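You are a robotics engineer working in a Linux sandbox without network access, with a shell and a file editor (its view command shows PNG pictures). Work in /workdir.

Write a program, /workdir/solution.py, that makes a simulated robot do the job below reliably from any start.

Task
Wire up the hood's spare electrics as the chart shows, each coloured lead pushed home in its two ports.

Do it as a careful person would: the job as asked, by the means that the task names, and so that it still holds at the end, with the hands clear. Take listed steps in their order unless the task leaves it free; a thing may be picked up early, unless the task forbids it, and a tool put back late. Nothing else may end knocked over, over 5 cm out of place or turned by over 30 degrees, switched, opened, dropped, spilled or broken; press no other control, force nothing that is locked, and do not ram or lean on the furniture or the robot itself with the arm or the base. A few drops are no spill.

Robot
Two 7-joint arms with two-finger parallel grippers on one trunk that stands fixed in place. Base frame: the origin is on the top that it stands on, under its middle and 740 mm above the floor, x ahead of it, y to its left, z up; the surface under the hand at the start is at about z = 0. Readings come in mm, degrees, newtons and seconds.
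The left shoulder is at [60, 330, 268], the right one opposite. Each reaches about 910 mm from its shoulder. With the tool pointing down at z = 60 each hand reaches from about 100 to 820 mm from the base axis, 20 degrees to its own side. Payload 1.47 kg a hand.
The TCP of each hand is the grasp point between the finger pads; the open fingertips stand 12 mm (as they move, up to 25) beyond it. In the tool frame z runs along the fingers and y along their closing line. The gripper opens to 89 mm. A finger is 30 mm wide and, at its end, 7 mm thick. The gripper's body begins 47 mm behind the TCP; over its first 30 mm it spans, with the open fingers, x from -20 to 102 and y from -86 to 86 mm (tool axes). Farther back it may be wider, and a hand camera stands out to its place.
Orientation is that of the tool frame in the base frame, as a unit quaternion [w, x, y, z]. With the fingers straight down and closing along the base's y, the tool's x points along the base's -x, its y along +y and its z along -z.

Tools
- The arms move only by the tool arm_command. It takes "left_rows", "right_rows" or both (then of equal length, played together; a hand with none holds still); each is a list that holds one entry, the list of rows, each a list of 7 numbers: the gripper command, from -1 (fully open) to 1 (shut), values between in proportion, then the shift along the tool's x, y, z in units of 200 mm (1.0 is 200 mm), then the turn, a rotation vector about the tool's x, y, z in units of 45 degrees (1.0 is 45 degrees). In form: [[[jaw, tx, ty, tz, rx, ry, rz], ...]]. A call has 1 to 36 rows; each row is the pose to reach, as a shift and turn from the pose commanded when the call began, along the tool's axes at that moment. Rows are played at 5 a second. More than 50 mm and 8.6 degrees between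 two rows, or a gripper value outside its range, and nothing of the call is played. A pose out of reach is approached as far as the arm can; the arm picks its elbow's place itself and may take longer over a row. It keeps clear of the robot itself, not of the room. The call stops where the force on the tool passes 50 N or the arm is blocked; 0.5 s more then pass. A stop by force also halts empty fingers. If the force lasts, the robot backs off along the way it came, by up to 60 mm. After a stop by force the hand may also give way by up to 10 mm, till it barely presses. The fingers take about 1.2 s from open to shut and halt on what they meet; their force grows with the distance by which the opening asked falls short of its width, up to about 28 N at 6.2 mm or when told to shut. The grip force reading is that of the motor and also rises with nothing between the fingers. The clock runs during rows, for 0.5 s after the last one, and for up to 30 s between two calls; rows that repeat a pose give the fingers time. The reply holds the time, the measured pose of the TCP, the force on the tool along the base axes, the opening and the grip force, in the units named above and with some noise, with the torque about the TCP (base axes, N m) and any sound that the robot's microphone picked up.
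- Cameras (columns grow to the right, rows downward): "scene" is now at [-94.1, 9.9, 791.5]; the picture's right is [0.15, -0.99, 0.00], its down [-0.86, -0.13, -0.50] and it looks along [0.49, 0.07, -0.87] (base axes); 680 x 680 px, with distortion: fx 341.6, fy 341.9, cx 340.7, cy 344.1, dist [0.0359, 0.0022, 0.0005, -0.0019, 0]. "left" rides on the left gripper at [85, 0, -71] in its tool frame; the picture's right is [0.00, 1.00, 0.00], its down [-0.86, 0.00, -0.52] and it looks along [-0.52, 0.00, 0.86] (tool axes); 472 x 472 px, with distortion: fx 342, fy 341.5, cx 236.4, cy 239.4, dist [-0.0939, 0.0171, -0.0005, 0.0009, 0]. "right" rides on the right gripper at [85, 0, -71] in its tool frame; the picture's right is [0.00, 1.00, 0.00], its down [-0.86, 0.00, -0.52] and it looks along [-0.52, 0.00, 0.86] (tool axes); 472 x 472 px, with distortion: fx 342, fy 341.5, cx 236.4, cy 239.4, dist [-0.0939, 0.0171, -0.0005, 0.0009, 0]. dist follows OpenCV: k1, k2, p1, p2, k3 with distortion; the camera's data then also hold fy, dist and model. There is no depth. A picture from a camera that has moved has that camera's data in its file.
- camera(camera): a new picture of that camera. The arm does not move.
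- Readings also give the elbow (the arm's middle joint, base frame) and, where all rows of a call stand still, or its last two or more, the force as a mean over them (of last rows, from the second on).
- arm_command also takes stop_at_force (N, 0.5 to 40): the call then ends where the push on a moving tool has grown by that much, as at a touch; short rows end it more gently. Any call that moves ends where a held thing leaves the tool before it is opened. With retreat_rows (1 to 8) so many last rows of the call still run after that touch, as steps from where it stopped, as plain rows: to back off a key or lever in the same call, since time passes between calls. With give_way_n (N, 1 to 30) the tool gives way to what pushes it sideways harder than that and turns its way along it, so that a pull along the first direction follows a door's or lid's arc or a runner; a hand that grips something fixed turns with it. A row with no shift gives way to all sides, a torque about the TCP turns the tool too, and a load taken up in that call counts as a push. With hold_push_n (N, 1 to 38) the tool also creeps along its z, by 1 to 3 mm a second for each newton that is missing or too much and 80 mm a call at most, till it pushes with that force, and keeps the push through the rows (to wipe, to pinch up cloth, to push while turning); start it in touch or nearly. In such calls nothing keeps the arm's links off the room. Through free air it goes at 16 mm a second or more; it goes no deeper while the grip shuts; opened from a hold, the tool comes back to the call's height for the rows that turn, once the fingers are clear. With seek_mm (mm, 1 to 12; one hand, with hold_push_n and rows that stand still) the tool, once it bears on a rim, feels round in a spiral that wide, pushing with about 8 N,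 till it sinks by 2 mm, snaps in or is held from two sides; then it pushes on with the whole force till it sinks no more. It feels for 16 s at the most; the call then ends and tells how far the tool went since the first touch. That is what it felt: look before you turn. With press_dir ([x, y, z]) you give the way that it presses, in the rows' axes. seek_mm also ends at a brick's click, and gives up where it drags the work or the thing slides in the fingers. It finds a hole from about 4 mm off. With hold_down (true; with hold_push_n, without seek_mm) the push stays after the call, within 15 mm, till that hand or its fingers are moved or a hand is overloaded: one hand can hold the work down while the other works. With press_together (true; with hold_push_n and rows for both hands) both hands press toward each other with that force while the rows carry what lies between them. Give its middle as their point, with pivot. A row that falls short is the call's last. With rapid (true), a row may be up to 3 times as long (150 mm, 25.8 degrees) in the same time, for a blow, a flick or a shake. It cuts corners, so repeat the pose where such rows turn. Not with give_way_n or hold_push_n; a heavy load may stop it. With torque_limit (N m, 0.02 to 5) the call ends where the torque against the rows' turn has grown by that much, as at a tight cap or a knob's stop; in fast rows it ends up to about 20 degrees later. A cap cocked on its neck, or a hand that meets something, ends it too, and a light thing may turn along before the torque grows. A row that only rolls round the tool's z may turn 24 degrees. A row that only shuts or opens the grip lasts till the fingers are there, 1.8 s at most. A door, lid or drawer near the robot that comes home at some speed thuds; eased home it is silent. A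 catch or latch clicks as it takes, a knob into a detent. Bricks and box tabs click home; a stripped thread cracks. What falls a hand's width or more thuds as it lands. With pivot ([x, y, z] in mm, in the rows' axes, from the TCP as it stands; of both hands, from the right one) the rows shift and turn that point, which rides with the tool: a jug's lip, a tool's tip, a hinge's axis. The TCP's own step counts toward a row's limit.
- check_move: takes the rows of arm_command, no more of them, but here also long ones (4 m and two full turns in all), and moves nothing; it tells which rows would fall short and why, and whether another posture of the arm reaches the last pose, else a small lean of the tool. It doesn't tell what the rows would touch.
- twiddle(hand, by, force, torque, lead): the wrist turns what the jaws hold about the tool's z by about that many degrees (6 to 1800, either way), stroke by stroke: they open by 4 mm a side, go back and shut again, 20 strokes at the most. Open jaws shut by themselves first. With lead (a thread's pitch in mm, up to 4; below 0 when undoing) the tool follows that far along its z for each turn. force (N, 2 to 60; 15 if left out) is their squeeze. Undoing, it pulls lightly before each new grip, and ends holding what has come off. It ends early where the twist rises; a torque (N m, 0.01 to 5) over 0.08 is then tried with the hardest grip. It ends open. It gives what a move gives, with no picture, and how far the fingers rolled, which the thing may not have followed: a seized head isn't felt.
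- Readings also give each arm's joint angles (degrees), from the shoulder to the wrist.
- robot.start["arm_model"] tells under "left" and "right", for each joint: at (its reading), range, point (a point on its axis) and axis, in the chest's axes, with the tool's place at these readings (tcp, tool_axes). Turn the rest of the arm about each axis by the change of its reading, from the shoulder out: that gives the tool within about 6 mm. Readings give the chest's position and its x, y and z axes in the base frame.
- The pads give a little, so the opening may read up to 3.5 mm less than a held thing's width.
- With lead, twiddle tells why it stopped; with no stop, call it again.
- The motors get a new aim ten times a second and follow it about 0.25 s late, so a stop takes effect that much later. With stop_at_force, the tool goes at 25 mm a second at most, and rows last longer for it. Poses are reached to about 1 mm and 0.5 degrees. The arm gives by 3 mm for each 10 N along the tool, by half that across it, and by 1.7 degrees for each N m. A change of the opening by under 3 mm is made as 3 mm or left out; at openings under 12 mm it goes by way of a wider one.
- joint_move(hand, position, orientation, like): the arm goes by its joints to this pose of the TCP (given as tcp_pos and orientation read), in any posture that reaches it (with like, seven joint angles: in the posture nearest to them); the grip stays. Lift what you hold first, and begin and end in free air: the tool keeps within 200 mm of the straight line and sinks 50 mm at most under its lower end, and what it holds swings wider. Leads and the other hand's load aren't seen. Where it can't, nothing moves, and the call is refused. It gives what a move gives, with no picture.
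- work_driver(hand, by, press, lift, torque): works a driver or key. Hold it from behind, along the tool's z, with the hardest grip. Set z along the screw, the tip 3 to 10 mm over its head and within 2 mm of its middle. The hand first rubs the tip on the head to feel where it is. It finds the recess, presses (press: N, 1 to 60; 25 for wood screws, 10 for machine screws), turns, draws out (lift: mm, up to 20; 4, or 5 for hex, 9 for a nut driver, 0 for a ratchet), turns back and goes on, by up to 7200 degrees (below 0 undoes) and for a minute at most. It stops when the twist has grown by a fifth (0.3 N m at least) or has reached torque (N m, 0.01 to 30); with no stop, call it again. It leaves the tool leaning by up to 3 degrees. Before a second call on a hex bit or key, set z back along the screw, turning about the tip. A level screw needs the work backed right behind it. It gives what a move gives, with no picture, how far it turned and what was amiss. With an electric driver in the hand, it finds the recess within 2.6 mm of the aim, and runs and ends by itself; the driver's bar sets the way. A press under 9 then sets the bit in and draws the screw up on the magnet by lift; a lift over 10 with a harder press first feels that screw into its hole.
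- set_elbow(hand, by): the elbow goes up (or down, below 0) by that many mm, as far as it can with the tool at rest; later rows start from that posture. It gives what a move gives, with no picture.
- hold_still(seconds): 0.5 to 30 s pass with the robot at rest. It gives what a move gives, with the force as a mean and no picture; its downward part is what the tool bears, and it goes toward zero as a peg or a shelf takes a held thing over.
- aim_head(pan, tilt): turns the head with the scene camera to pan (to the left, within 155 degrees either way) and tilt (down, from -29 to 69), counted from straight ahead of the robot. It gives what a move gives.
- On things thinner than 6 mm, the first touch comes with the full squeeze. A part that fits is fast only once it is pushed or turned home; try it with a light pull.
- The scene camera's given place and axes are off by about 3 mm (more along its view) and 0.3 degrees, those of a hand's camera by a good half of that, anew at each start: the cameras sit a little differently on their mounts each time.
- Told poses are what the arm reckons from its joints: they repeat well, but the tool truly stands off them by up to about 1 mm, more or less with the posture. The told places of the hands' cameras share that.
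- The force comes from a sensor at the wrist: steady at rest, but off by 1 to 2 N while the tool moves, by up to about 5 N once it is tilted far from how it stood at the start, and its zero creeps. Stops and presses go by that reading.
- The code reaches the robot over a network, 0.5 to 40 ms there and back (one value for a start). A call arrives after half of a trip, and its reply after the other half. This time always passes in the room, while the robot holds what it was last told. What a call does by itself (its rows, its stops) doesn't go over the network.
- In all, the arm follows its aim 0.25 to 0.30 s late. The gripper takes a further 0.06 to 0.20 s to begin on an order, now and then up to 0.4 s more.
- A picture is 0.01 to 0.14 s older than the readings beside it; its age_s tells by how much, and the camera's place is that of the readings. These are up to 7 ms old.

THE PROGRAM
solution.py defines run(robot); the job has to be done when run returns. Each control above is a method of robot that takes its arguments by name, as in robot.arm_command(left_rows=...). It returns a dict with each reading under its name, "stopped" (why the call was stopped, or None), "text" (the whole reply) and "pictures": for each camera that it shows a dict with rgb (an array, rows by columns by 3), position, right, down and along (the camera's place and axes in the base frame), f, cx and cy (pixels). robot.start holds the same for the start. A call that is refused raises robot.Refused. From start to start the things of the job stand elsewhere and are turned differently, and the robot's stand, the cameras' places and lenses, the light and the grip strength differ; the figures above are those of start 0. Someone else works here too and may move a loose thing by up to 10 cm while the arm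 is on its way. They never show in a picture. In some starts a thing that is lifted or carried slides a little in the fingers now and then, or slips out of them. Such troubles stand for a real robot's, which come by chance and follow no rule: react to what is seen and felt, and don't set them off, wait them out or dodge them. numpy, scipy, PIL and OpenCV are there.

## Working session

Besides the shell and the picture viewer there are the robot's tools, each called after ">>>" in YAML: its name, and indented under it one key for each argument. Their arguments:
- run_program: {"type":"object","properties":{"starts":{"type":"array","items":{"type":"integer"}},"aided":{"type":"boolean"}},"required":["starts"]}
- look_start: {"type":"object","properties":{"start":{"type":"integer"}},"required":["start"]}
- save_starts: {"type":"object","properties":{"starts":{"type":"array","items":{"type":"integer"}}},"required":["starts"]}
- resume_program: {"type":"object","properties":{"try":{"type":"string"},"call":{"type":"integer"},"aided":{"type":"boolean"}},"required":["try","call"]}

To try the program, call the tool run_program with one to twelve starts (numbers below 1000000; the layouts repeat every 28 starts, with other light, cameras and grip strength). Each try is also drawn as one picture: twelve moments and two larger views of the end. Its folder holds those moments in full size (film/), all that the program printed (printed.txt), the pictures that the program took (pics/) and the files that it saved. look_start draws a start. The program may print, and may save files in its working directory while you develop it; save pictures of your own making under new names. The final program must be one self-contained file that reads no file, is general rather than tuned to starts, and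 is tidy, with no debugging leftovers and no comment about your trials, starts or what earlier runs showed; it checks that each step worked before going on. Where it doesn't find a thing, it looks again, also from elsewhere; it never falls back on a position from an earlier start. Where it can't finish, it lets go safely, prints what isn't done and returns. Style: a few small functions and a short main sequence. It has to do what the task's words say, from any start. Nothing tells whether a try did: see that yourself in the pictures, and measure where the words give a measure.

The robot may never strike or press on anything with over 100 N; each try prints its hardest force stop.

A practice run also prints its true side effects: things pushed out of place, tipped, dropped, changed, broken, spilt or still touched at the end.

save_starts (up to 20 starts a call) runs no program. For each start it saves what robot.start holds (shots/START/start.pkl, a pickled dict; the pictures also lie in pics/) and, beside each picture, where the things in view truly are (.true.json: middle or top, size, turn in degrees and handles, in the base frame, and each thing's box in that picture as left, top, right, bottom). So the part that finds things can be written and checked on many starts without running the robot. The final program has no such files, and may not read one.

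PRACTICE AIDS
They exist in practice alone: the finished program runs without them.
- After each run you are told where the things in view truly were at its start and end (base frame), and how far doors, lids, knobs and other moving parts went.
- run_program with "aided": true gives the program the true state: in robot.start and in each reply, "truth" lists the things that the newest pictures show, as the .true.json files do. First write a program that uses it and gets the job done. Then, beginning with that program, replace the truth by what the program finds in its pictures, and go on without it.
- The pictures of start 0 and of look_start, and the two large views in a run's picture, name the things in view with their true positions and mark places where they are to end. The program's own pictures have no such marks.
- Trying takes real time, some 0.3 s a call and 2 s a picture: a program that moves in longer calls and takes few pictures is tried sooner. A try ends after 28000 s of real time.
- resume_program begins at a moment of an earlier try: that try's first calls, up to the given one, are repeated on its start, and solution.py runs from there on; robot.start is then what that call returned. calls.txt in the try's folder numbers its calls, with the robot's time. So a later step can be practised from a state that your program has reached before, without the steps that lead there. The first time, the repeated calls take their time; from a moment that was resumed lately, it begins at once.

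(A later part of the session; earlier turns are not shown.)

```bash
cd /workdir && sed -n 520,1000p core.py
```

```text
            if along:
                between = np.linspace([self.angles, *way[:-1]], way, 7)[1:].reshape(-1, 7)[1:]
                strains = self.arm.strain(along, self.board), self.arm.strain(between, self.board)
                choices += [(strains[0] + .2 * len(way), way)] * int(max(strains) < 1)
        return [way for _, way in sorted(choices, key=first)]

    def go(self, way):
        """Go by the joints from posture to posture; tells whether the last one was reached."""
        for posture in way:
            pose = self.arm.pose(posture)
            try:
                reply = self.robot.joint_move(hand=self.side, position=pose[0].tolist(), like=np.degrees(posture).tolist(),
                                              orientation=np.roll(pose[1].as_quat(), 1).tolist())
            except self.robot.Refused:
                return False
            if not self.read(reply, pose):
                return False
        return True

    def travel(self, *path):
        """Go through free air to above a path's first pose, in a posture that suits the whole path."""
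        self.rise()
        return any(self.go(way) and 'fall short' not in self.robot.check_move(**self.rows(path))['text']
                   for rank in range(3) for way in self.plan(*path)[rank:rank + 1])

    def park(self):
        """Draw the hand in, high over its base, where the other arm can pass under it."""
        self.rise()
        self.go([with_wrist(self.angles, 0, -45, 98, 88)])

    def picture(self, pose):
        """Settle at a pose near by and take a picture."""
        self.move(pose)
        pic = dict(self.robot.camera(camera=self.side)['pictures'][self.side])
        pic['position'] = pic['position'] + self.camera_error @ camera_axes(pic)
        return pic

    def grasp(self, path, radius):
        """Come down along a path and shut; unless just one thing of this radius is held, let go."""
        if self.move(at_height(path[0], path[0][0][2] + 42), opening=2 * radius + 10):
            self.feel(*path, force=6, pace=4)
        if np.all(abs(self.aim[0] - path[-1][0]) < (4, 4, 3)):
            self.move(opening=0)
        return self.holds(radius) or self.let_go()

    def holds(self, radius):
        return -2.5 < self.width - 2 * radius < 1.3

    def let_go(self):
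        """Ease off, open the fingers, draw back from the board's face and rise."""
        back = np.clip(self.board.local(self.pose[0])[0] + 30, 0, 12)
        self.move(self.pose, opening=OPENING)
        if back:
            self.move((self.aim[0] - back * self.board.axes[0], self.aim[1]), pace=6)
        self.move(at_height(self.aim, max(self.aim[0][2], CARRY_Z + 15)), pace=20)
        self.rise()

    def set_down(self, *path):
        """Carry what is held along a path, as far as it goes easily, and lay it on the mat."""
        if 1 < self.width < 16 and path:
            self.feel(*path)
        if 1 < self.width < 16:
            self.feel(at_height(self.aim, GRIP_Z + 1), force=6, pace=4)
        self.let_go()


# ---------------------------------------------------------------- handling one plug

def body_hold(plug, run_up=0, flip=0):
    return Hold(Frame(plug.middle - GRIP_BACK * heading(plug.yaw), plug.yaw), PLUG_RADIUS, GRIP_BACK, run_up, flip)


def poses(frame, flip, *stations):
    """The tool at stations (ahead, up) on a frame's axis."""
    return tuple(Frame(frame.at(ahead), frame.yaw + flip).pose(0, 0, up) for ahead, up in stations)


def way_in(hold):
    """Down behind whatever hangs over a plug, forward just above it, which pushes those cords aside, and down."""
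    return poses(hold.grip, hold.flip, (-hold.run_up, SKIM_Z), (0, SKIM_Z), (0, TOUCH_Z + .55 * hold.radius))


def way_out(hold):
    """Back the same way, on until the plug's tip is clear of those cords, and up."""
    back = -hold.run_up - 15
    return poses(hold.grip, hold.flip, (back + 13, GRIP_Z + 4), (back, GRIP_Z + 15), (back, CARRY_Z))


def high_over(place, up=HANG_Z, flip=0):
    """The tool, holding one end of a lead so high that the other end hangs free over a place."""
    return Frame(place.at(40), place.yaw + flip).pose(0, 0, up, 0 if flip else 25)


def way_to_lay(hold, near, far, up):
    """Up and down again, so that a lead's far plug comes to lie at one place and then its near plug at another."""
    return *way_out(hold), high_over(far, up, hold.flip), *poses(near, hold.flip, (-min(hold.behind, 40), SKIM_Z + 8))


def port_pose(board, port, gap, grip_z=GRIP_Z):
    """The tool, holding a plug taken at this height with its shoulder a gap short of a port."""
    return board.pose(-gap - PLUG_HALF - GRIP_BACK, port, PORT_Z + grip_z - PLUG_RADIUS)


def way_to_port(board, port, grip_z=GRIP_Z):
    return board.pose(-55, port, CARRY_Z + 28), port_pose(board, port, 26, grip_z), port_pose(board, port, 20, grip_z)


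def route(hold, board, port):
    return way_in(hold) + way_out(hold) + way_to_port(board, port)


def pick_up(hand, hold):
    """Take a plug, press it flat on the mat and lift it; gives the height at which it was taken, or None."""
    if hand.grasp(way_in(hold), PLUG_RADIUS):
        hand.feel(at_height(hand.aim, TOUCH_Z - 6), force=13, pace=1.5)
        grip_z = min(hand.pose[0][2], GRIP_Z + .5)
        if hand.feel(*way_out(hold)) and hand.holds(PLUG_RADIUS):
            return grip_z
        hand.set_down()


def take_at_port(hand, port, gap):
    return hand.grasp([port_pose(hand.board, port, gap, GRIP_Z - 2)], PLUG_RADIUS)


def press_again(hand, port, gap):
    """Take hold of a plug that stands a gap out of its port and push it in; tells whether there was one."""
    if take_at_port(hand, port, gap + 1):
        hand.feel(port_pose(hand.board, port, -12, GRIP_Z - 2), force=26, pace=2)
        return True
    return False


def push_home(hand, port, grip_z, reach):
    """Push the held plug into a port, feeling this far for the hole if need be; tells whether it snapped in."""
    hand.feel(port_pose(hand.board, port, 4, grip_z), force=6, pace=2)
    for _ in range(2):
        if hand.holds(PLUG_RADIUS) and hand.board.local(hand.pose[0])[0] > -21 - GRIP_BACK:
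            hand.feel((hand.pose[0] + 16 * hand.board.axes[0], hand.aim[1]), force=26, pace=2)
        if hand.holds(PLUG_RADIUS) and 'snap' not in hand.heard:
            hand.move(hand.pose)
            hand.move(hold_push_n=26, seek_mm=reach, press_dir=[-1, 0, 0])
        if 'snap' in hand.heard:
            return True
    return False


def deliver(hand, port, grip_z, reach):
    """Carry the held plug to a port and push it home; failing that, lay it down again. Tells whether it is home."""
    origin, approach = hand.aim, way_to_port(hand.board, port, grip_z)
    if hand.feel(*approach) and hand.holds(PLUG_RADIUS):
        snapped = push_home(hand, port, grip_z, reach)
        if not snapped and hand.board.local(hand.pose[0])[0] > -10 - GRIP_BACK:
            hand.let_go()
            snapped = press_again(hand, port, 3) and 'snap' in hand.heard
        if snapped:
            hand.let_go()
            return True
        if hand.width < 16:
            hand.move(approach[1], pace=8)
    hand.set_down(at_height(hand.aim, CARRY_Z + 28), at_height(origin, CARRY_Z))
    return False


# ---------------------------------------------------------------- the job

def find_board(robot):
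    pic = robot.start['pictures']['scene']
    for pan, tilt in ((0, 55), (30, 55), (-30, 55), (None, None)):
        board, score = match_board(pic)
        if score > .4:
            return board
        if pan is None:
            raise Stuck('the board of units was not found')
        robot.aim_head(pan=pan, tilt=tilt)
        pic = robot.camera(camera='scene')['pictures']['scene']


def cover(board, ports, plugs):
    """How badly a lead's cord, once it hangs between its ports, will lie over these plugs."""
    depth = 55 + np.sqrt(max((LEAD_LENGTH / 2 - 54) ** 2 - (np.ptp(ports) / 2) ** 2, 0))
    cord = board.at(*np.linspace([(-45, port) for port in ports], (-depth, np.mean(ports)), 20).T)
    return sum(np.exp(-(norm(cord - plug.middle, axis=-1).min() / 28) ** 2)
               * np.interp(board.local(plug.middle)[0], (-110, -60), (1, 3)) for plug in plugs)


class Job:
    """The two hands at the bench, the ports that they have filled and the loose plugs that they have seen."""

    def __init__(self, robot):
        self.board = find_board(robot)
        self.hands = [Hand(robot, side, self.board) for side in ('left', 'right')]
        self.busy, self.chart, self.tried = None, {}, []
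        self.filled, self.sightings = {colour: [] for colour in TONES}, {colour: [] for colour in TONES}

    def call(self, hand):
        """Give the bench to one hand."""
        if hand is not self.busy:
            self.hands[hand.sign > 0].park()
            self.busy = hand
        return hand

    def able(self, *path):
        """The hands that can go along a path, the better placed one first."""
        def distance(hand):
            return max(norm(position - hand.arm.base) for position, _ in path) - 150 * (hand is self.busy)
        return (hand for hand in sorted(self.hands, key=distance) if hand.plan(*path))

    def send(self, *path):
        """The hand that has gone to above a path that it can follow; None if neither could."""
        return next((hand for hand in self.able(*path) if self.call(hand).travel(*path)), None)

    def read_chart(self):
        for ahead, left in ((-90, 0), (-70, 50), (-120, -30)):
            pose = self.board.pose(ahead, left, 380, 42)
            self.chart = self.send(pose) and match_chart(self.busy.picture(pose), self.board)
            if self.chart:
                return
        raise Stuck('the chart could not be read')

    def measure_ports(self, hand, turn):
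        """Correct a hand's frame of the board on the ports of its side, as its own camera sees them."""
        pics = []
        for left in (60, 270 if turn else 130, 170, -40, 110):
            pose = self.board.pose(-75, left * hand.sign, 125, 25)
            if self.call(hand).travel(pose):
                pics.append(hand.picture(pose))
                board, share = match_ports(self.board, pics, turn) if len(pics) > 1 else (None, 0)
                if share > .6:
                    hand.board = board
                    return board
        raise Stuck('the ports were not found')

    def view_of(self, place, up, height=PLUG_RADIUS):
        """The view from straight above a place, or from as near to that as a hand gets; None if none does."""
        ahead, left, _ = self.board.local(place)
        for inward, turn in product((0, 70, 140), (0, 50, -50, 100, -100)):
            eye = Frame(self.board.at(min(ahead, -25), left - inward * np.sign(left)), self.board.yaw + turn)
            pose = eye.pose(62, 0, up, -16)
            if self.send(pose):
                return TopView(self.busy.picture(pose), self.busy.board, height)

    def look(self, place, up):
        """Look down on a place, and note the loose plugs there."""
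        view = self.view_of(place, up)
        for colour in self.undone() if view else ():
            now = view.plugs(colour, self.chart[colour])
            earlier = [p for p in self.sightings[colour] if all(norm(p.middle - q.middle) > 15 for q in now)
                       and not view.shows(Frame(*p[:2]).at(*np.mgrid[-30:31:30, -30:31:30]))]
            self.sightings[colour] = now + earlier
        return view

    def loose(self, colour, need=SURE):
        return [plug for plug in self.sightings[colour] if plug.score > need]

    def order(self, colours):
        """The order of work in which the finished cords come to lie over the fewest loose plugs."""
        covers = {(a, b): cover(self.board, self.chart[a], self.loose(b)) for a, b in permutations(colours, 2)}
        return min(permutations(colours), key=lambda order: sum(map(covers.get, combinations(order, 2))))

    def times(self, point):
        """How often the fingers have been at a point in vain."""
        return sum(norm((point - other)[:2]) < 12 for other in self.tried)

    def choices(self, colour, plugs):
        """Some plugs, the handiest first, each with a port: near by, and not across the lead's other loose plug."""
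        def effort(choice):
            plug, port = choice
            left, *mates = [self.board.local(p.middle)[1] for p in [plug] + self.loose(colour)]
            across = len(ports) > 1 and any((port - mate) * np.sign(left - mate) < 30 for mate in mates if mate != left)
            return abs(port - left) + 300 * across - 500 * plug.score + 150 * self.times(plug.middle)

        ports = [port for port in self.chart[colour] if port not in self.filled[colour]]
        return sorted((min(product([plug], ports), key=effort) for plug in plugs), key=effort)

    def confirm(self, colour, need):
        """A close view of the handiest plug seen so far, from the side if it is hidden, and the plugs about it."""
        for _ in range(3):
            for plug, _ in self.choices(colour, self.loose(colour, need))[:1]:
                self.sightings[colour] = [p for p in self.sightings[colour] if p is not plug]
                for aside in (0, 100, -100):
                    view = self.look(plug.middle - 20 * heading(plug.yaw) + aside * self.board.axes[1], LOOK_Z)
                    seen = [p for p in view.plugs(colour, self.chart[colour]) if p.score > need] if view else []
                    near = [p for p in seen if norm(p.middle - plug.middle) < 70]
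                    if near:
                        return view, near
                    if seen:
                        break

    def find(self, colour, need):
        """As confirm, with a search of the bench if no plug turns up where one was last seen."""
        side = np.sign(np.mean(self.chart[colour]))
        for spot in None, (-110, 200), (-270, 200), (-110, 30), (-110, 370), (-270, -30), (-270, 430), (-110, -200):
            if spot:
                self.look(self.board.at(spot[0], side * (spot[1] + 80 * (need < SURE))), SURVEY_Z)
            found = self.confirm(colour, need)
            if found:
                return found

    def blocked(self, hold):
        """Whether the units, the plugs in them or the wall leave no room for the hand."""
        fingers = hold.grip.at(*np.mgrid[-18 - hold.run_up:19:9, -22:23:11].reshape(2, -1))
        ahead, left, _ = self.board.local(fingers).T
        body = self.board.local(Frame(hold.grip.origin, hold.grip.yaw + hold.flip).at(*OUTLINE.T))
        return (any(np.any((ahead > -42) & (abs(left - port) < 8)) for ports in self.filled.values() for port in ports)
                or np.any((body[:, 0] > -6) & (abs(body[:, 1] - 17) < 440)) or np.any(body[:, 1] < -BENCH))

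    def holds(self, view, colour, plug):
        """The ways to take hold of a plug, by its body or by its cord, each with the trouble that it may give."""
        def trouble(hold):
            repeats = self.times(hold.grip.at(hold.behind)) + self.times(hold.grip.at(-hold.run_up))
            return view.crowding(hold, *obstacles) + .3 * hold.run_up + .05 * hold.flip + 20 * repeats

        cord = view.cord(colour, plug)
        obstacles = view.obstacles(colour, plug, cord, [name for name in TONES if self.filled[name]])
        holds = [body_hold(plug, run_up) for run_up in (0, 24, 36, 48, 60)]
        holds += [Hold(grip, CORD_RADIUS, 24 + 5 * k) for k, grip in enumerate(cord)][4::2]
        holds += [hold._replace(flip=180) for hold in holds if not hold.run_up]
        return sorted(((trouble(hold), hold) for hold in holds if not self.blocked(hold)), key=first)

    def open_places(self, colour):
        """Places behind the finished cords, each with the trouble that the robot and other plugs near it may give."""
        crowd = [(hand.arm.base, 290) for hand in self.hands] + [(np.zeros(3), 230)] + [(p, 60) for p in self.tried]
        crowd += [(plug.middle, 90) for other in TONES if other != colour for plug in self.loose(other)]
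        return [(sum(max(room - norm((point - other)[:2]), 0) for other, room in crowd), point)
                for point in self.board.at(*np.mgrid[-250:-219:30, -330:331:30].reshape(2, -1))]

    def take(self, view, colour, plug, port, limit):
        """Try to take a plug by its body and push it home, if that gives little enough trouble."""
        holds = [hold for trouble, hold in self.holds(view, colour, plug)
                 if trouble < limit and hold.radius == PLUG_RADIUS and not hold.flip]
        for hold in holds[:2]:
            hand = self.send(*route(hold, self.board, port))
            if hand:
                grip_z = pick_up(hand, hold)
                if grip_z and deliver(hand, port, grip_z, min(5 + len(self.tried), 10)):
                    self.filled[colour].append(port)
                    self.sightings[colour] = [p for p in self.sightings[colour] if norm(p.middle - plug.middle) > 9]
                else:
                    self.tried += [plug.middle, hold.grip.at(-hold.run_up)]
                return True
        return False

    def lay_out(self, colour, plug, limit):
        """Try to lift a loose lead clear of the others, by a plug or its cord, and lay it down in the open."""
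        def effort(pair):
            (trouble, near), (more, far) = pair
            return trouble + more + abs(norm(near - far) - 170) / 2 + norm(near - plug.middle) / 5

        pairs = sorted(permutations(self.open_places(colour), 2), key=effort)[:60:6]
        view = self.view_of(plug.middle - 85 * heading(plug.yaw), LOOK_Z + 30)
        holds = sorted(self.holds(view, colour, plug), key=lambda h: h[0] + .1 * h[1].behind) if view else []
        holds = (hold for trouble, hold in holds if trouble < limit and any(self.able(*way_in(hold), *way_out(hold))))
        for up, hold, pair, turn in product((HANG_Z, 230), islice(holds, 4), pairs, (0, 40, -40)):
            places = [Frame(point, self.board.yaw + turn) for _, point in pair]
            hand = self.send(*way_in(hold), *way_to_lay(hold, *places, up))
            if hand:
                if hand.grasp(way_in(hold), hold.radius):
                    hand.set_down(*way_to_lay(hold, *places, up))
                    self.sightings[colour] = [Plug(place.origin, place.yaw, 1) for place in places]
                self.tried += [plug.middle, hold.grip.at(-hold.run_up)]
                return True
        return False

    def lifts(self, colour, port):
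        """Ways from a port to one of the lead's ports, high over an open place; as a last resort, the direct way."""
        def effort(choice):
            (trouble, point), goal = choice
            twisted = (self.board.local(point)[1] - goal) * (np.mean(self.chart[colour]) - goal) < 0
            return trouble + abs(norm(point - self.board.at(-55, goal)) - 250) / 2 + 40 * twisted

        def onward(choice):
            (_, point), goal = choice
            landed = Plug(point, bearing(point - self.board.at(-55, goal)), 1)
            return any(self.able(*route(body_hold(landed), self.board, both - goal)))

        up, both = self.board.pose(-70, port, CLEAR_Z), sum(self.chart[colour])
        choices = sorted(product(self.open_places(colour), self.chart[colour]), key=effort)
        for ((_, point), goal) in islice(filter(onward, choices), 20):
            for turn in (-30 * np.sign(port), 0):
                yield (up, high_over(Frame(point, self.board.yaw + turn))), point, goal
        yield (up,), self.board.at(-150, port), both - port

    def draw_out(self, colour):
        """Unplug a lead's one end, lift the whole lead clear, let its other end down in the open and plug in again."""
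        port, = self.filled[colour]
        for lift, point, goal in self.lifts(colour, port):
            hand = self.send(port_pose(self.board, port, -1), *lift, *way_to_port(self.board, goal))
            if hand:
                if not take_at_port(hand, port, -1):
                    return False
                if hand.feel(port_pose(hand.board, port, 28, GRIP_Z - 2), force=38, pace=2) and hand.holds(PLUG_RADIUS):
                    goal = goal if hand.feel(*lift) else port
                    self.filled[colour] = [goal] * deliver(hand, goal, GRIP_Z - 2, 8)
                else:
                    hand.let_go()
                    self.filled[colour] = [port] * press_again(hand, port, 2)
                    hand.let_go()
                self.sightings[colour] = [Plug(point, self.board.yaw, 1)]
                self.tried.append(point + 20 * self.board.axes[0])
                return True
        return False

    def advance(self, colour, attempt):
        """Take the most promising next step with a lead; tells whether there was one."""
        found = self.find(colour, SURE)
        if not found and (attempt > 1 or not self.filled[colour]):
            found = self.find(colour, DOUBTFUL)
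        view, plugs = found or (None, [])
        choices = self.choices(colour, plugs)
        for limit in (40 + 40 * (attempt // 2), 300):
            if any(self.take(view, colour, plug, port, limit) for plug, port in choices):
                return True
            if self.draw_out(colour) if self.filled[colour] else any(self.lay_out(colour, plug, limit) for plug, _ in choices):
                return True
        return False

    def plug_in(self, colour):
        """Fill one more of a colour's ports; tells whether that was done."""
        self.tried, count = [], len(self.filled[colour])
        for attempt in range(8):
            if not self.advance(colour, attempt) or len(self.filled[colour]) > count:
                break
        return len(self.filled[colour]) > count

    def wire(self):
        """Fill the empty ports, first on the left and then on the right."""
        for side in (1, -1):
            colours = [colour for colour in self.undone() if np.mean(self.chart[colour]) * side > 0]
            for left in (110, 340) if colours else ():
                self.look(self.board.at(-120, side * left), SURVEY_Z)
            for colour in self.order(colours):
                while colour in self.undone() and self.plug_in(colour):
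                    pass

    def gaps(self, colours):
        """How much farther than its neighbours each port's plug stands out; infinite where none is seen."""
        gaps = {}
        for group in np.split(PORTS[::-1], 4):
            view = self.view_of(self.board.at(-25, group.mean()), LOOK_Z, PORT_Z)
            seen = np.array([view.gap(colours[port], port) if view else np.inf for port in group])
            gaps.update(zip(group, seen - np.clip(np.median(seen), -3, 1)))
        return gaps

    def check(self):
        """Push home each plug that stands out or may have been heard to pop out, and note those that are gone."""
        colours = {port: colour for colour, ports in self.chart.items() for port in ports}
        for port, gap in sorted(self.gaps(colours).items(), key=lambda item: -item[1]):
            filled, flush, seen = self.filled[colours[port]], gap < 1.5, gap < np.inf
            popped = sum(hand.seated for hand in self.hands) < sum(map(len, self.filled.values()))
            if (popped or not flush) if port in filled else seen:
                hand = self.send(port_pose(self.board, port, 10), port_pose(self.board, port, 0))
                pressed = hand and press_again(hand, port, max(gap, 0) if seen else 0)
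                if pressed:
                    hand.let_go()
                filled[:] = [other for other in filled if other != port] + [port] * bool(pressed or flush)

    def undone(self):
        return [colour for colour, ports in self.filled.items() if len(ports) < 2]


def run(robot):
    job = None
    try:
        job = Job(robot)
        job.read_chart()
        job.board = job.measure_ports(job.hands[0], turn=2)
        job.measure_ports(job.hands[1], turn=0)
        for _ in range(3):
            job.wire()
            job.check()
            if not job.undone():
                break
    except (Stuck, robot.Refused) as trouble:
        print(f'Stopped: {trouble}')
    if job and job.busy:
        job.busy.move(opening=OPENING)
        job.busy.park()
    undone = job.undone() if job else list(TONES)
    print('Not wired: ' + ', '.join(undone) if undone else 'All leads are wired and checked.')
```

```bash
cd /workdir && cat dev.py build.sh sum.sh seg.sh lv.py; cat mock.py | head -150
```

```text
# ================================================================ development logging (not in the final file)
import pickle as _pickle, time as _time, traceback as _tb, re as _re
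_LOG, _N, _T0, _ROBOT = [None], [0, 0], _time.time(), [None]
def _log(*a):
    if _LOG[0] is None: _LOG[0] = open('log.txt', 'w')
    print(*a, file=_LOG[0], flush=True)
def _s(x, B=None):
    B = B or _B[0]
    if isinstance(x, Plug): return 'Plug(%.0f,%.0f y%.0f s%.2f)' % (*B.local(x.middle)[:2], wrap(x.yaw - B.yaw), x.score)
    if isinstance(x, Frame): return 'F(%.0f,%.0f y%.0f)' % (*B.local(x.origin)[:2], wrap(x.yaw - B.yaw))
    if isinstance(x, TopView): return 'view%d' % x.number
    if isinstance(x, Hand): return x.side
    if isinstance(x, Job): return ''
    if isinstance(x, (tuple, list)): return '(' + ' '.join(map(_s, x)) + ')'
    if isinstance(x, (float, np.floating)): return '%.2f' % x
    if isinstance(x, Rotation): return 'y%.0f' % wrap(bearing(-x.as_matrix()[:, 0]) - B.yaw)
    if isinstance(x, np.ndarray): return str((B.local(x) if x.shape == (3,) else x).round(1).tolist())
    if isinstance(x, dict) and 'rgb' in x: return 'pic'
    return str(x)
_B = [Frame((0, 0), 0)]
class _Robot:
    def __init__(s, r): s._r = r; s.start = r.start; s.Refused = r.Refused
    def __getattr__(s, name):
        def call(**k):
            _N[0] += 1
            try: r = getattr(s._r, name)(**k)
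            except s.Refused as e:
                _log('   #%d %s REFUSED %s' % (_N[0], name, e)); raise
            side = k.get('hand') or ('left' if 'left_rows' in k else 'right' if 'right_rows' in k else None)
            if name == 'check_move' and 'fall short' in r['text']: _log('CHECK#%d' % _N[0]); _log('   # check', r['text'][:300])
            if 'heard: pop' in r.get('text', ''): _log('pop')
            if 'left the tool' in r.get('text', ''): _log('LOST#%d' % _N[0])
            if 'leant' in r.get('text', ''): _log('LEANT#%d' % _N[0])
            if side and side + '_tcp_pos' in r:
                extra = [l[:150] for l in r['text'].split('\n') if not l.startswith(('left_', 'right_', 'chest', 'head', 'clock', 'stops so far', 'left joints allow', 'right joints allow'))]
                R = Rotation.from_quat(np.roll(r[side + '_orientation'], -1))
                _log('   #%d t%.0f %s %s%s %s %s w%.1f F%s j%s el%.0f %s' % (_N[0], r['clock'], side[0].upper(), name[:5], len(k[side + '_rows'][0]) if side + '_rows' in k else '', _s(np.array(r[side + '_tcp_pos'])), _s(R), r[side + '_gripper_width'],
                     np.round(_B[0].axes @ r[side + '_wrist_force']).astype(int).tolist(), np.round(np.array(r[side + '_joint angles'])[1:]).astype(int).tolist(), _B[0].local(np.array(r[side + '_elbow']))[1], ' | '.join(extra)))
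            return r
        return call
def _trace(owner, name, quiet=False):
    f = owner[name] if isinstance(owner, dict) else getattr(owner, name)
    def g(*a, **k):
        if not quiet: _log('>', name, *map(_s, a))
        try: r = f(*a, **k)
        except Stuck as e:
            _log('<', name, 'STUCK', e); raise
        _log('<', name, *(map(_s, a) if quiet else ()), '=', _s(r))
        return r
    if isinstance(owner, dict): owner[name] = g
    else: setattr(owner, name, g)
_tv = TopView.__init__
def _tv2(self, pic, board, *a):
    _N[1] += 1; self.number = _N[1]
    _pickle.dump((dict(pic, rgb=cv2.imencode('.png', pic['rgb'])[1]), board.origin, board.yaw, a), open('view%03d.pkl' % _N[1], 'wb'))
    _tv(self, pic, board, *a)
TopView.__init__ = _tv2
_fb = find_board
def find_board(robot):
    b = _fb(robot); _log('board', b.origin.round(1), round(b.yaw, 2)); _B[0] = b; return b
_mp = match_ports
def match_ports(board, pics, turn):
    b, s = _mp(board, pics, turn); _log('ports', b.origin.round(1), round(b.yaw, 2), round(s, 2)); _B[0] = b if turn else _B[0]; return b, s
def _h(h): return '%s%.0f+%.0f%s' % ('B' if h.radius > 3 else 'C', h.behind, h.run_up, 'f' * bool(h.flip)) if h else None
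for _n in ('plug_in', 'check'): _trace(Job, _n)
for _n in ('order',): _trace(Job, _n, True)
for _n in ('park',): _trace(Hand, _n, True)
_pa = press_again
def press_again(hand, port, gap):
    r = _pa(hand, port, gap); _log('press%.0f%s' % (port, '-' if not r else '+SNAP' if 'snap' in hand.heard else '+')); return r
_ph = push_home
def push_home(hand, port, grip_z, reach):
    n, z = _N[0], hand.pose[0][2]; r = _ph(hand, port, grip_z, reach)
    _log('   # pushed grip_z %.1f dz %.1f calls %d end %s' % (grip_z, hand.pose[0][2] - z, _N[0] - n, _s(hand.pose[0], hand.board)))
    _log('push%.0f%s%s' % (port, '+' if r else '-', '' if _N[0] - n < 3 else 's' if r and _N[0] - n < 5 else '(seek#%d)' % _N[0])); return r
_gr = Hand.grasp
def _gr2(self, path, radius):
    n = _N[0]; r = _gr(self, path, radius)
    _log('%sgrasp%s' % (self.side[0], '+' if r else '-#%d' % (n + 2))); return r
Hand.grasp = _gr2
_fe = Hand.feel
def _fe2(self, *path, force=10, pace=10):
    r = _fe(self, *path, force=force, pace=pace)
    if not r and force in (10, 38): _log('STOP%d#%d' % (force, _N[0]))
    return r
Hand.feel = _fe2
_fd = Job.find
def _fd2(self, colour, need):
    r = _fd(self, colour, need); _log('find v%d %s' % (r[0].number, _s(r[1])) if r else 'NOTFOUND'); return r
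Job.find = _fd2
_hl, _CR = Job.holds, {}
def _hl2(self, view, colour, plug):
    r = _hl(self, view, colour, plug)
    _CR.clear(); _CR.update({_h(h): t for t, h in r}); _log('   # holds v%d' % view.number, ' '.join('%s:%.0f' % x for x in _CR.items() if 'f' not in x[0])); return r
Job.holds = _hl2
_pu = pick_up
def pick_up(hand, hold):
    if _CR[_h(hold)] > 15: _log('%s:%.0f' % (_h(hold), _CR[_h(hold)]))
    return _pu(hand, hold)
_wp, _LAST = way_to_lay, [None]
def way_to_lay(hold, near, far, up):
    _LAST[0] = hold, near, far, int(up); return _wp(hold, near, far, up)
_sh = Job.lay_out
def _sh2(self, colour, plug, limit):
    _log('LAY%d#%d' % (limit, _N[0])); t = _time.time(); r = _sh(self, colour, plug, limit)
    _log('v%d %s:%.0f->%s' % (_N[1], _h(_LAST[0][0]), _CR.get(_h(_LAST[0][0]), -1), _s(_LAST[0][1:])) if r else 'v%d none' % _N[1]); _log('   # took %.0f' % (_time.time() - t)); return r
Job.lay_out = _sh2
_do = Job.draw_out
def _do2(self, colour):
    if not self.filled[colour]: return _do(self, colour)
    _log('DRAW#%d' % _N[0]); r = _do(self, colour); _log('->' + _s(self.sightings[colour]) if r else 'none'); return r
Job.draw_out = _do2
_gp = TopView.gap
def _gp2(self, colour, port):
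    g = _gp(self, colour, port); _log('%s' % g); return g
TopView.gap = _gp2
_mv = Hand.move
def _mv2(self, *path, **k):
    guess = self.arm.follow(self.angles, steps_along(self.aim, path or [self.aim], 45))
    r = _mv(self, *path, **k)
    if r and guess:
        e = norm(self.arm.forward(guess[-1])[2][3] - self.arm.forward(self.angles)[2][3])
        if e > 70: _log('ELBOW#%d off %.0f' % (_N[0], e))
    return r
Hand.move = _mv2
_run = run
def run(robot):
    try: _run(_Robot(robot))
    except Exception:
        _log(_tb.format_exc()); print(_tb.format_exc()[-600:])
    _log('real %.0f s' % (_time.time() - _T0))
cat /workdir/core.py /workdir/dev.py > /workdir/solution.py
grep -v '^   #' $1/log.txt | sed 's/< plug_in = True//; s/< plug_in = False/FAILED/; s/> plug_in /\n>/; s/< park \(l\|r\).*/park\1/; s/< order.*=/\n>order/; s/Plug//g; s/\.00//g; s/ = True/+/; s/ = \(False\|None\)/-/; s/find //; s/^park.$//; s/^board.*//; s/^ports.*//; s/ s0\.[89][0-9])/)/; s/< press_again /press/' | tr '\n' ' ' | sed 's/ >/\n>/g; s/  */ /g' | awk -v all=$3 '/^> (green|purple|brown|pink|blue|red|white|yellow|black|orange) v[0-9]* \([^)]*\) .grasp\+ push[-0-9]*\+s? *$/ && all=="" {n++; next} {print} END {print n " plain"}' | cut -c1-${2:-700}; grep -h 'leant\|its limit\|blocked\|REFUSED\|thud' $1/log.txt | cut -c1-250 | head -5; grep -o ' t[0-9]* ' $1/log.txt | tail -1
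# sh seg.sh RUN FROM TO [width]
awk -v a=$2 -v b=$3 '/^   #[0-9]/{n=substr($1,2)+0} n>=a&&n<=b' runs/$1/log.txt | grep -v '# holds\|# took' | sed 's/^   //; s/ t[0-9]* / /; s/arm_c/c/; s/the commanded pose.*//; s/stopped in row/STOP/; s/ (\(left\|right\) hand)//; s/the force on the tool changed by as much as was asked/F/; s/the \(left\|right\) tool went since the first touch/went/; s/, /,/g' | cut -c1-${4:-170}
from core import *
from view import save
import pickle, glob, sys
def lv(f):
    pic,o,y,a=pickle.load(open(f,'rb')); pic['rgb']=cv2.imdecode(pic['rgb'],1); V=TopView(pic,Frame(o,y),*a); V.pic=pic; return V
PAL=np.array([(0,200,0),(150,0,220),(130,70,20),(255,140,200),(0,60,255),(255,0,0),(255,255,255),(255,230,0),(0,0,0),(255,130,0)],np.float32)
def draw(V,k=1.5,marks=(),both=True,title=''):
    out=[]; sh=np.dstack(list(V.leads.values())); F=[(c,p) for c in TONES for p in V.plugs(c)]
    for j,im in enumerate((np.clip(V.rgb*(120/np.median(V.rgb[V.known])),0,255).astype(np.uint8),(sh@PAL+((1-sh.sum(-1))*V.known)[...,None]*(110,125,120)).astype(np.uint8))[:1+both]):
        im=cv2.resize(np.ascontiguousarray(im[::-1,::-1]),None,fx=k,fy=k,interpolation=cv2.INTER_CUBIC)
        def px(p):
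            c=V.board.local(p)[...,:2]-V.corner
            return np.round(((np.array(V.known.shape)-1-c)[...,::-1]+.5)*k-.5).astype(np.int32)
        for n,p in F*(j==both):
            P=Frame(*p[:2]).at(*np.array([(-12,8),(12,8),(26,0),(12,-8),(-12,-8)]).T)
            cv2.polylines(im,[px(P)],True,(0,255,255)); cv2.putText(im,'%s%.2f'%(n[:3],p.score),tuple(px(p.middle-25*heading(p.yaw)).tolist()),0,.35,(0,255,255))
        for m in marks: cv2.polylines(im,[px(np.array(m))],False,(255,0,255))
        cv2.putText(im,title,(3,14),0,.5,(255,255,0))
        out.append(im)
    return out
def grid(ims,n):
    h=max(i.shape[0] for i in ims); w=max(i.shape[1] for i in ims); ims=[np.pad(i,((0,h-i.shape[0]),(0,w-i.shape[1]),(0,0))) for i in ims]
    ims+=[ims[0]*0]*(-len(ims)%n); return np.vstack([np.hstack(ims[k:k+n]) for k in range(0,len(ims),n)])
if __name__=='__main__':
    # python lv.py both|raw run:n,n run:n
    ims=[]
    for a in sys.argv[2:]:
        r,ns=a.split(':'); d=glob.glob(f'runs/{r}')[0] if '_' in r else sorted(glob.glob(f'runs/*_start{r}'))[-1]
        for n in ns.split(','):
            V=lv(f'{d}/view{int(n):03d}.pkl'); ims+=draw(V,min(1.5,620/V.known.shape[1]),both=sys.argv[1]=='both',title=f'{r}:{n}')
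    save('a',grid(ims,2 if sys.argv[1]=='both' and len(ims)<9 else 3 if sys.argv[1]=='raw' else 2))
# kinematic mock: python mock.py START  -> /tmp/mock/log.txt
import os,sys,json,pickle,numpy as np,cv2
from view import load
i=int(sys.argv[1]); src=open('core.py').read()+open('dev.py').read()
BS=pickle.load(open('boards.pkl','rb')); T=json.load(open(f'shots/{i}/pics/000_scene.true.json'))['things']
os.makedirs(f'/tmp/mock{i}',exist_ok=True); os.chdir(f'/tmp/mock{i}')
exec(compile(src,'sol','exec'))
B=Frame(*BS[i%28]); rng=np.random.default_rng(i)
CH=dict(blue=[330,135],brown=[360,105],pink=[205,75],green=[300,45],purple=[235,15],orange=[-15,-235],white=[-45,-205],black=[-75,-295],red=[-105,-265],yellow=[-135,-325])
match_chart=lambda p,b:CH; _mp=lambda b,p,t:(B,1); _fb=lambda r:B; camera_error=lambda *a:np.zeros(3)
P=[dict(c=t['name'].split()[0],p=np.array(t['centre'])-heading(t['yaw']-90),y=t['yaw']-90,port=None) for t in T if 'plug' in t['name']]
for k,c in enumerate(list(TONES)[5:]):
    a=rng.uniform(-160,-42)
    for d in (0,36): P.append(dict(c=c,p=B.at(a,-10-78*k-d,6),y=B.yaw+rng.uniform(-15,15),port=None))
RAT=1.1*np.exp(np.array(list(TONES.values()))@np.linalg.inv([[1/3,1,0],[1/3,-1,-1],[1/3,0,1]]))-.1
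COL={c:np.clip(r*MAT,0,255).tolist() for c,r in zip(TONES,RAT)}
class R:
    class Refused(Exception): pass
    def __init__(s):
        s.start=load(i); s.t=0; s.S={}; s.held=None
        for d in ('left','right'):
            A=Arm(s.start['arm_model'][d],s.start['chest position']); q=np.radians(s.start[d+'_joint angles']); s.S[d]=dict(A=A,q=q,pose=A.pose(q),w=88.8)
    def reply(s,text=''):
        r=dict(text=text,stopped=None,clock=s.t)
        for d,h in s.S.items():
            r.update({d+'_tcp_pos':h['pose'][0].tolist(),d+'_orientation':np.roll(h['pose'][1].as_quat(),1).tolist(),d+'_joint angles':np.degrees(h['q']).tolist(),d+'_gripper_width':h['w'],d+'_wrist_force':[0,0,0],d+'_elbow':h['A'].forward(h['q'])[2][3].tolist()})
        return r
    def check_move(s,**k):
        assert len(next(iter(k.values()))[0])<=36; return dict(text='every row is in reach')
    def joint_move(s,hand,position,orientation,like):
        h=s.S[hand]; h['q']=np.radians(like); h['pose']=np.array(position),Rotation.from_quat(np.roll(orientation,-1)); s.t+=2.5; return s.reply()
    def arm_command(s,**k):
        d='left' if 'left_rows' in k else 'right'; h=s.S[d]; rows=np.array(k[d+'_rows'][0]); p0,r0=h['pose']; text=''
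        assert len(rows)<=36 and norm(np.diff(np.vstack([np.zeros(7),rows])[:,1:4],axis=0),axis=1).max()*200<50
        poses=[(p0+r0.apply(r[1:4]*200),r0*Rotation.from_rotvec(r[4:]*45,degrees=True)) for r in rows]
        q=h['A'].follow(h['q'],poses)
        if not q: return s.reply('fell short; the commanded pose')
        h['q']=q[-1]; h['pose']=poses[-1]; s.t+=.5+len(rows)*.2; w=44.7*(1-rows[-1,0]); F=Frame(poses[-1][0],bearing(poses[-1][1].apply((-1,0,0))))
        if w<1 and not s.held:
            h['w']=0
            for x in P:
                l=F.local(x['p'])
                if abs(l[1])<6 and -5<l[0]<140 and abs(poses[-1][0][2]-22-x['p'][2])<8 and rng.random()>.15: s.held=x,l[0]; h['w']=12 if l[0]<25 else 2.8; break
        elif w>1:
            if s.held and s.held[0]['port'] is None: s.held[0]['p'][2]=6
            s.held=None; h['w']=w
        if s.held:
            x=s.held[0]; x['p']=F.at(s.held[1],0,poses[-1][0][2]-22); x['y']=F.yaw; l=B.local(x['p'])
            if l[0]>-12 and l[2]>30 and rng.random()>-1:
                x['port']=PORTS[abs(PORTS-l[1]).argmin()]; x['p']=B.at(-12-3*(rng.random()<.1),x['port'],42); text='heard: snap'
            if l[0]<-30: x['port']=None
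            if l[0]>-12 and l[2]>30: h['pose']=B.at(-18,l[1],poses[-1][0][2]),poses[-1][1]; text+=' commanded pose'
        return s.reply(text)
    def camera(s,camera):
        p,r=s.S[camera]['pose']; pic=dict(s.start['pictures'][camera],position=p+r.apply((85,0,-71)),right=r.apply((0,1,0)),down=r.apply((-.857,0,-.515)),along=r.apply((-.515,0,.857)))
        im=np.zeros((472,472,3),np.uint8)+np.uint8(MAT)
        for x in sorted(P,key=lambda x:x['p'][2]):
            F=Frame(x['p'],x['y']); z=x['p'][2]
            for pts in (F.at(*np.array([(12,6),(-12,6),(-13,4.3),(-24,2),(-24,-2),(-13,-4.3),(-12,-6),(12,-6)]).T,z),): cv2.fillPoly(im,[np.int32(project(pic,pts)*8)],COL[x['c']],shift=3)
            end=F.at(-160,0,2) if x['port'] is None else B.at(-140,np.mean(CH[x['c']]),20)
            cv2.polylines(im,[np.int32(project(pic,np.linspace(F.at(-24 if x['port'] is None else -45,0,z),end,9))*8)],False,COL[x['c']],3,shift=3)
            cv2.polylines(im,[np.int32(project(pic,F.at([-24,-45],0,z))*8)],False,COL[x['c']],3,shift=3)
        return dict(pictures={camera:dict(pic,rgb=cv2.blur(im,(2,2)))})
cv2.setNumThreads(1); run(R())
```

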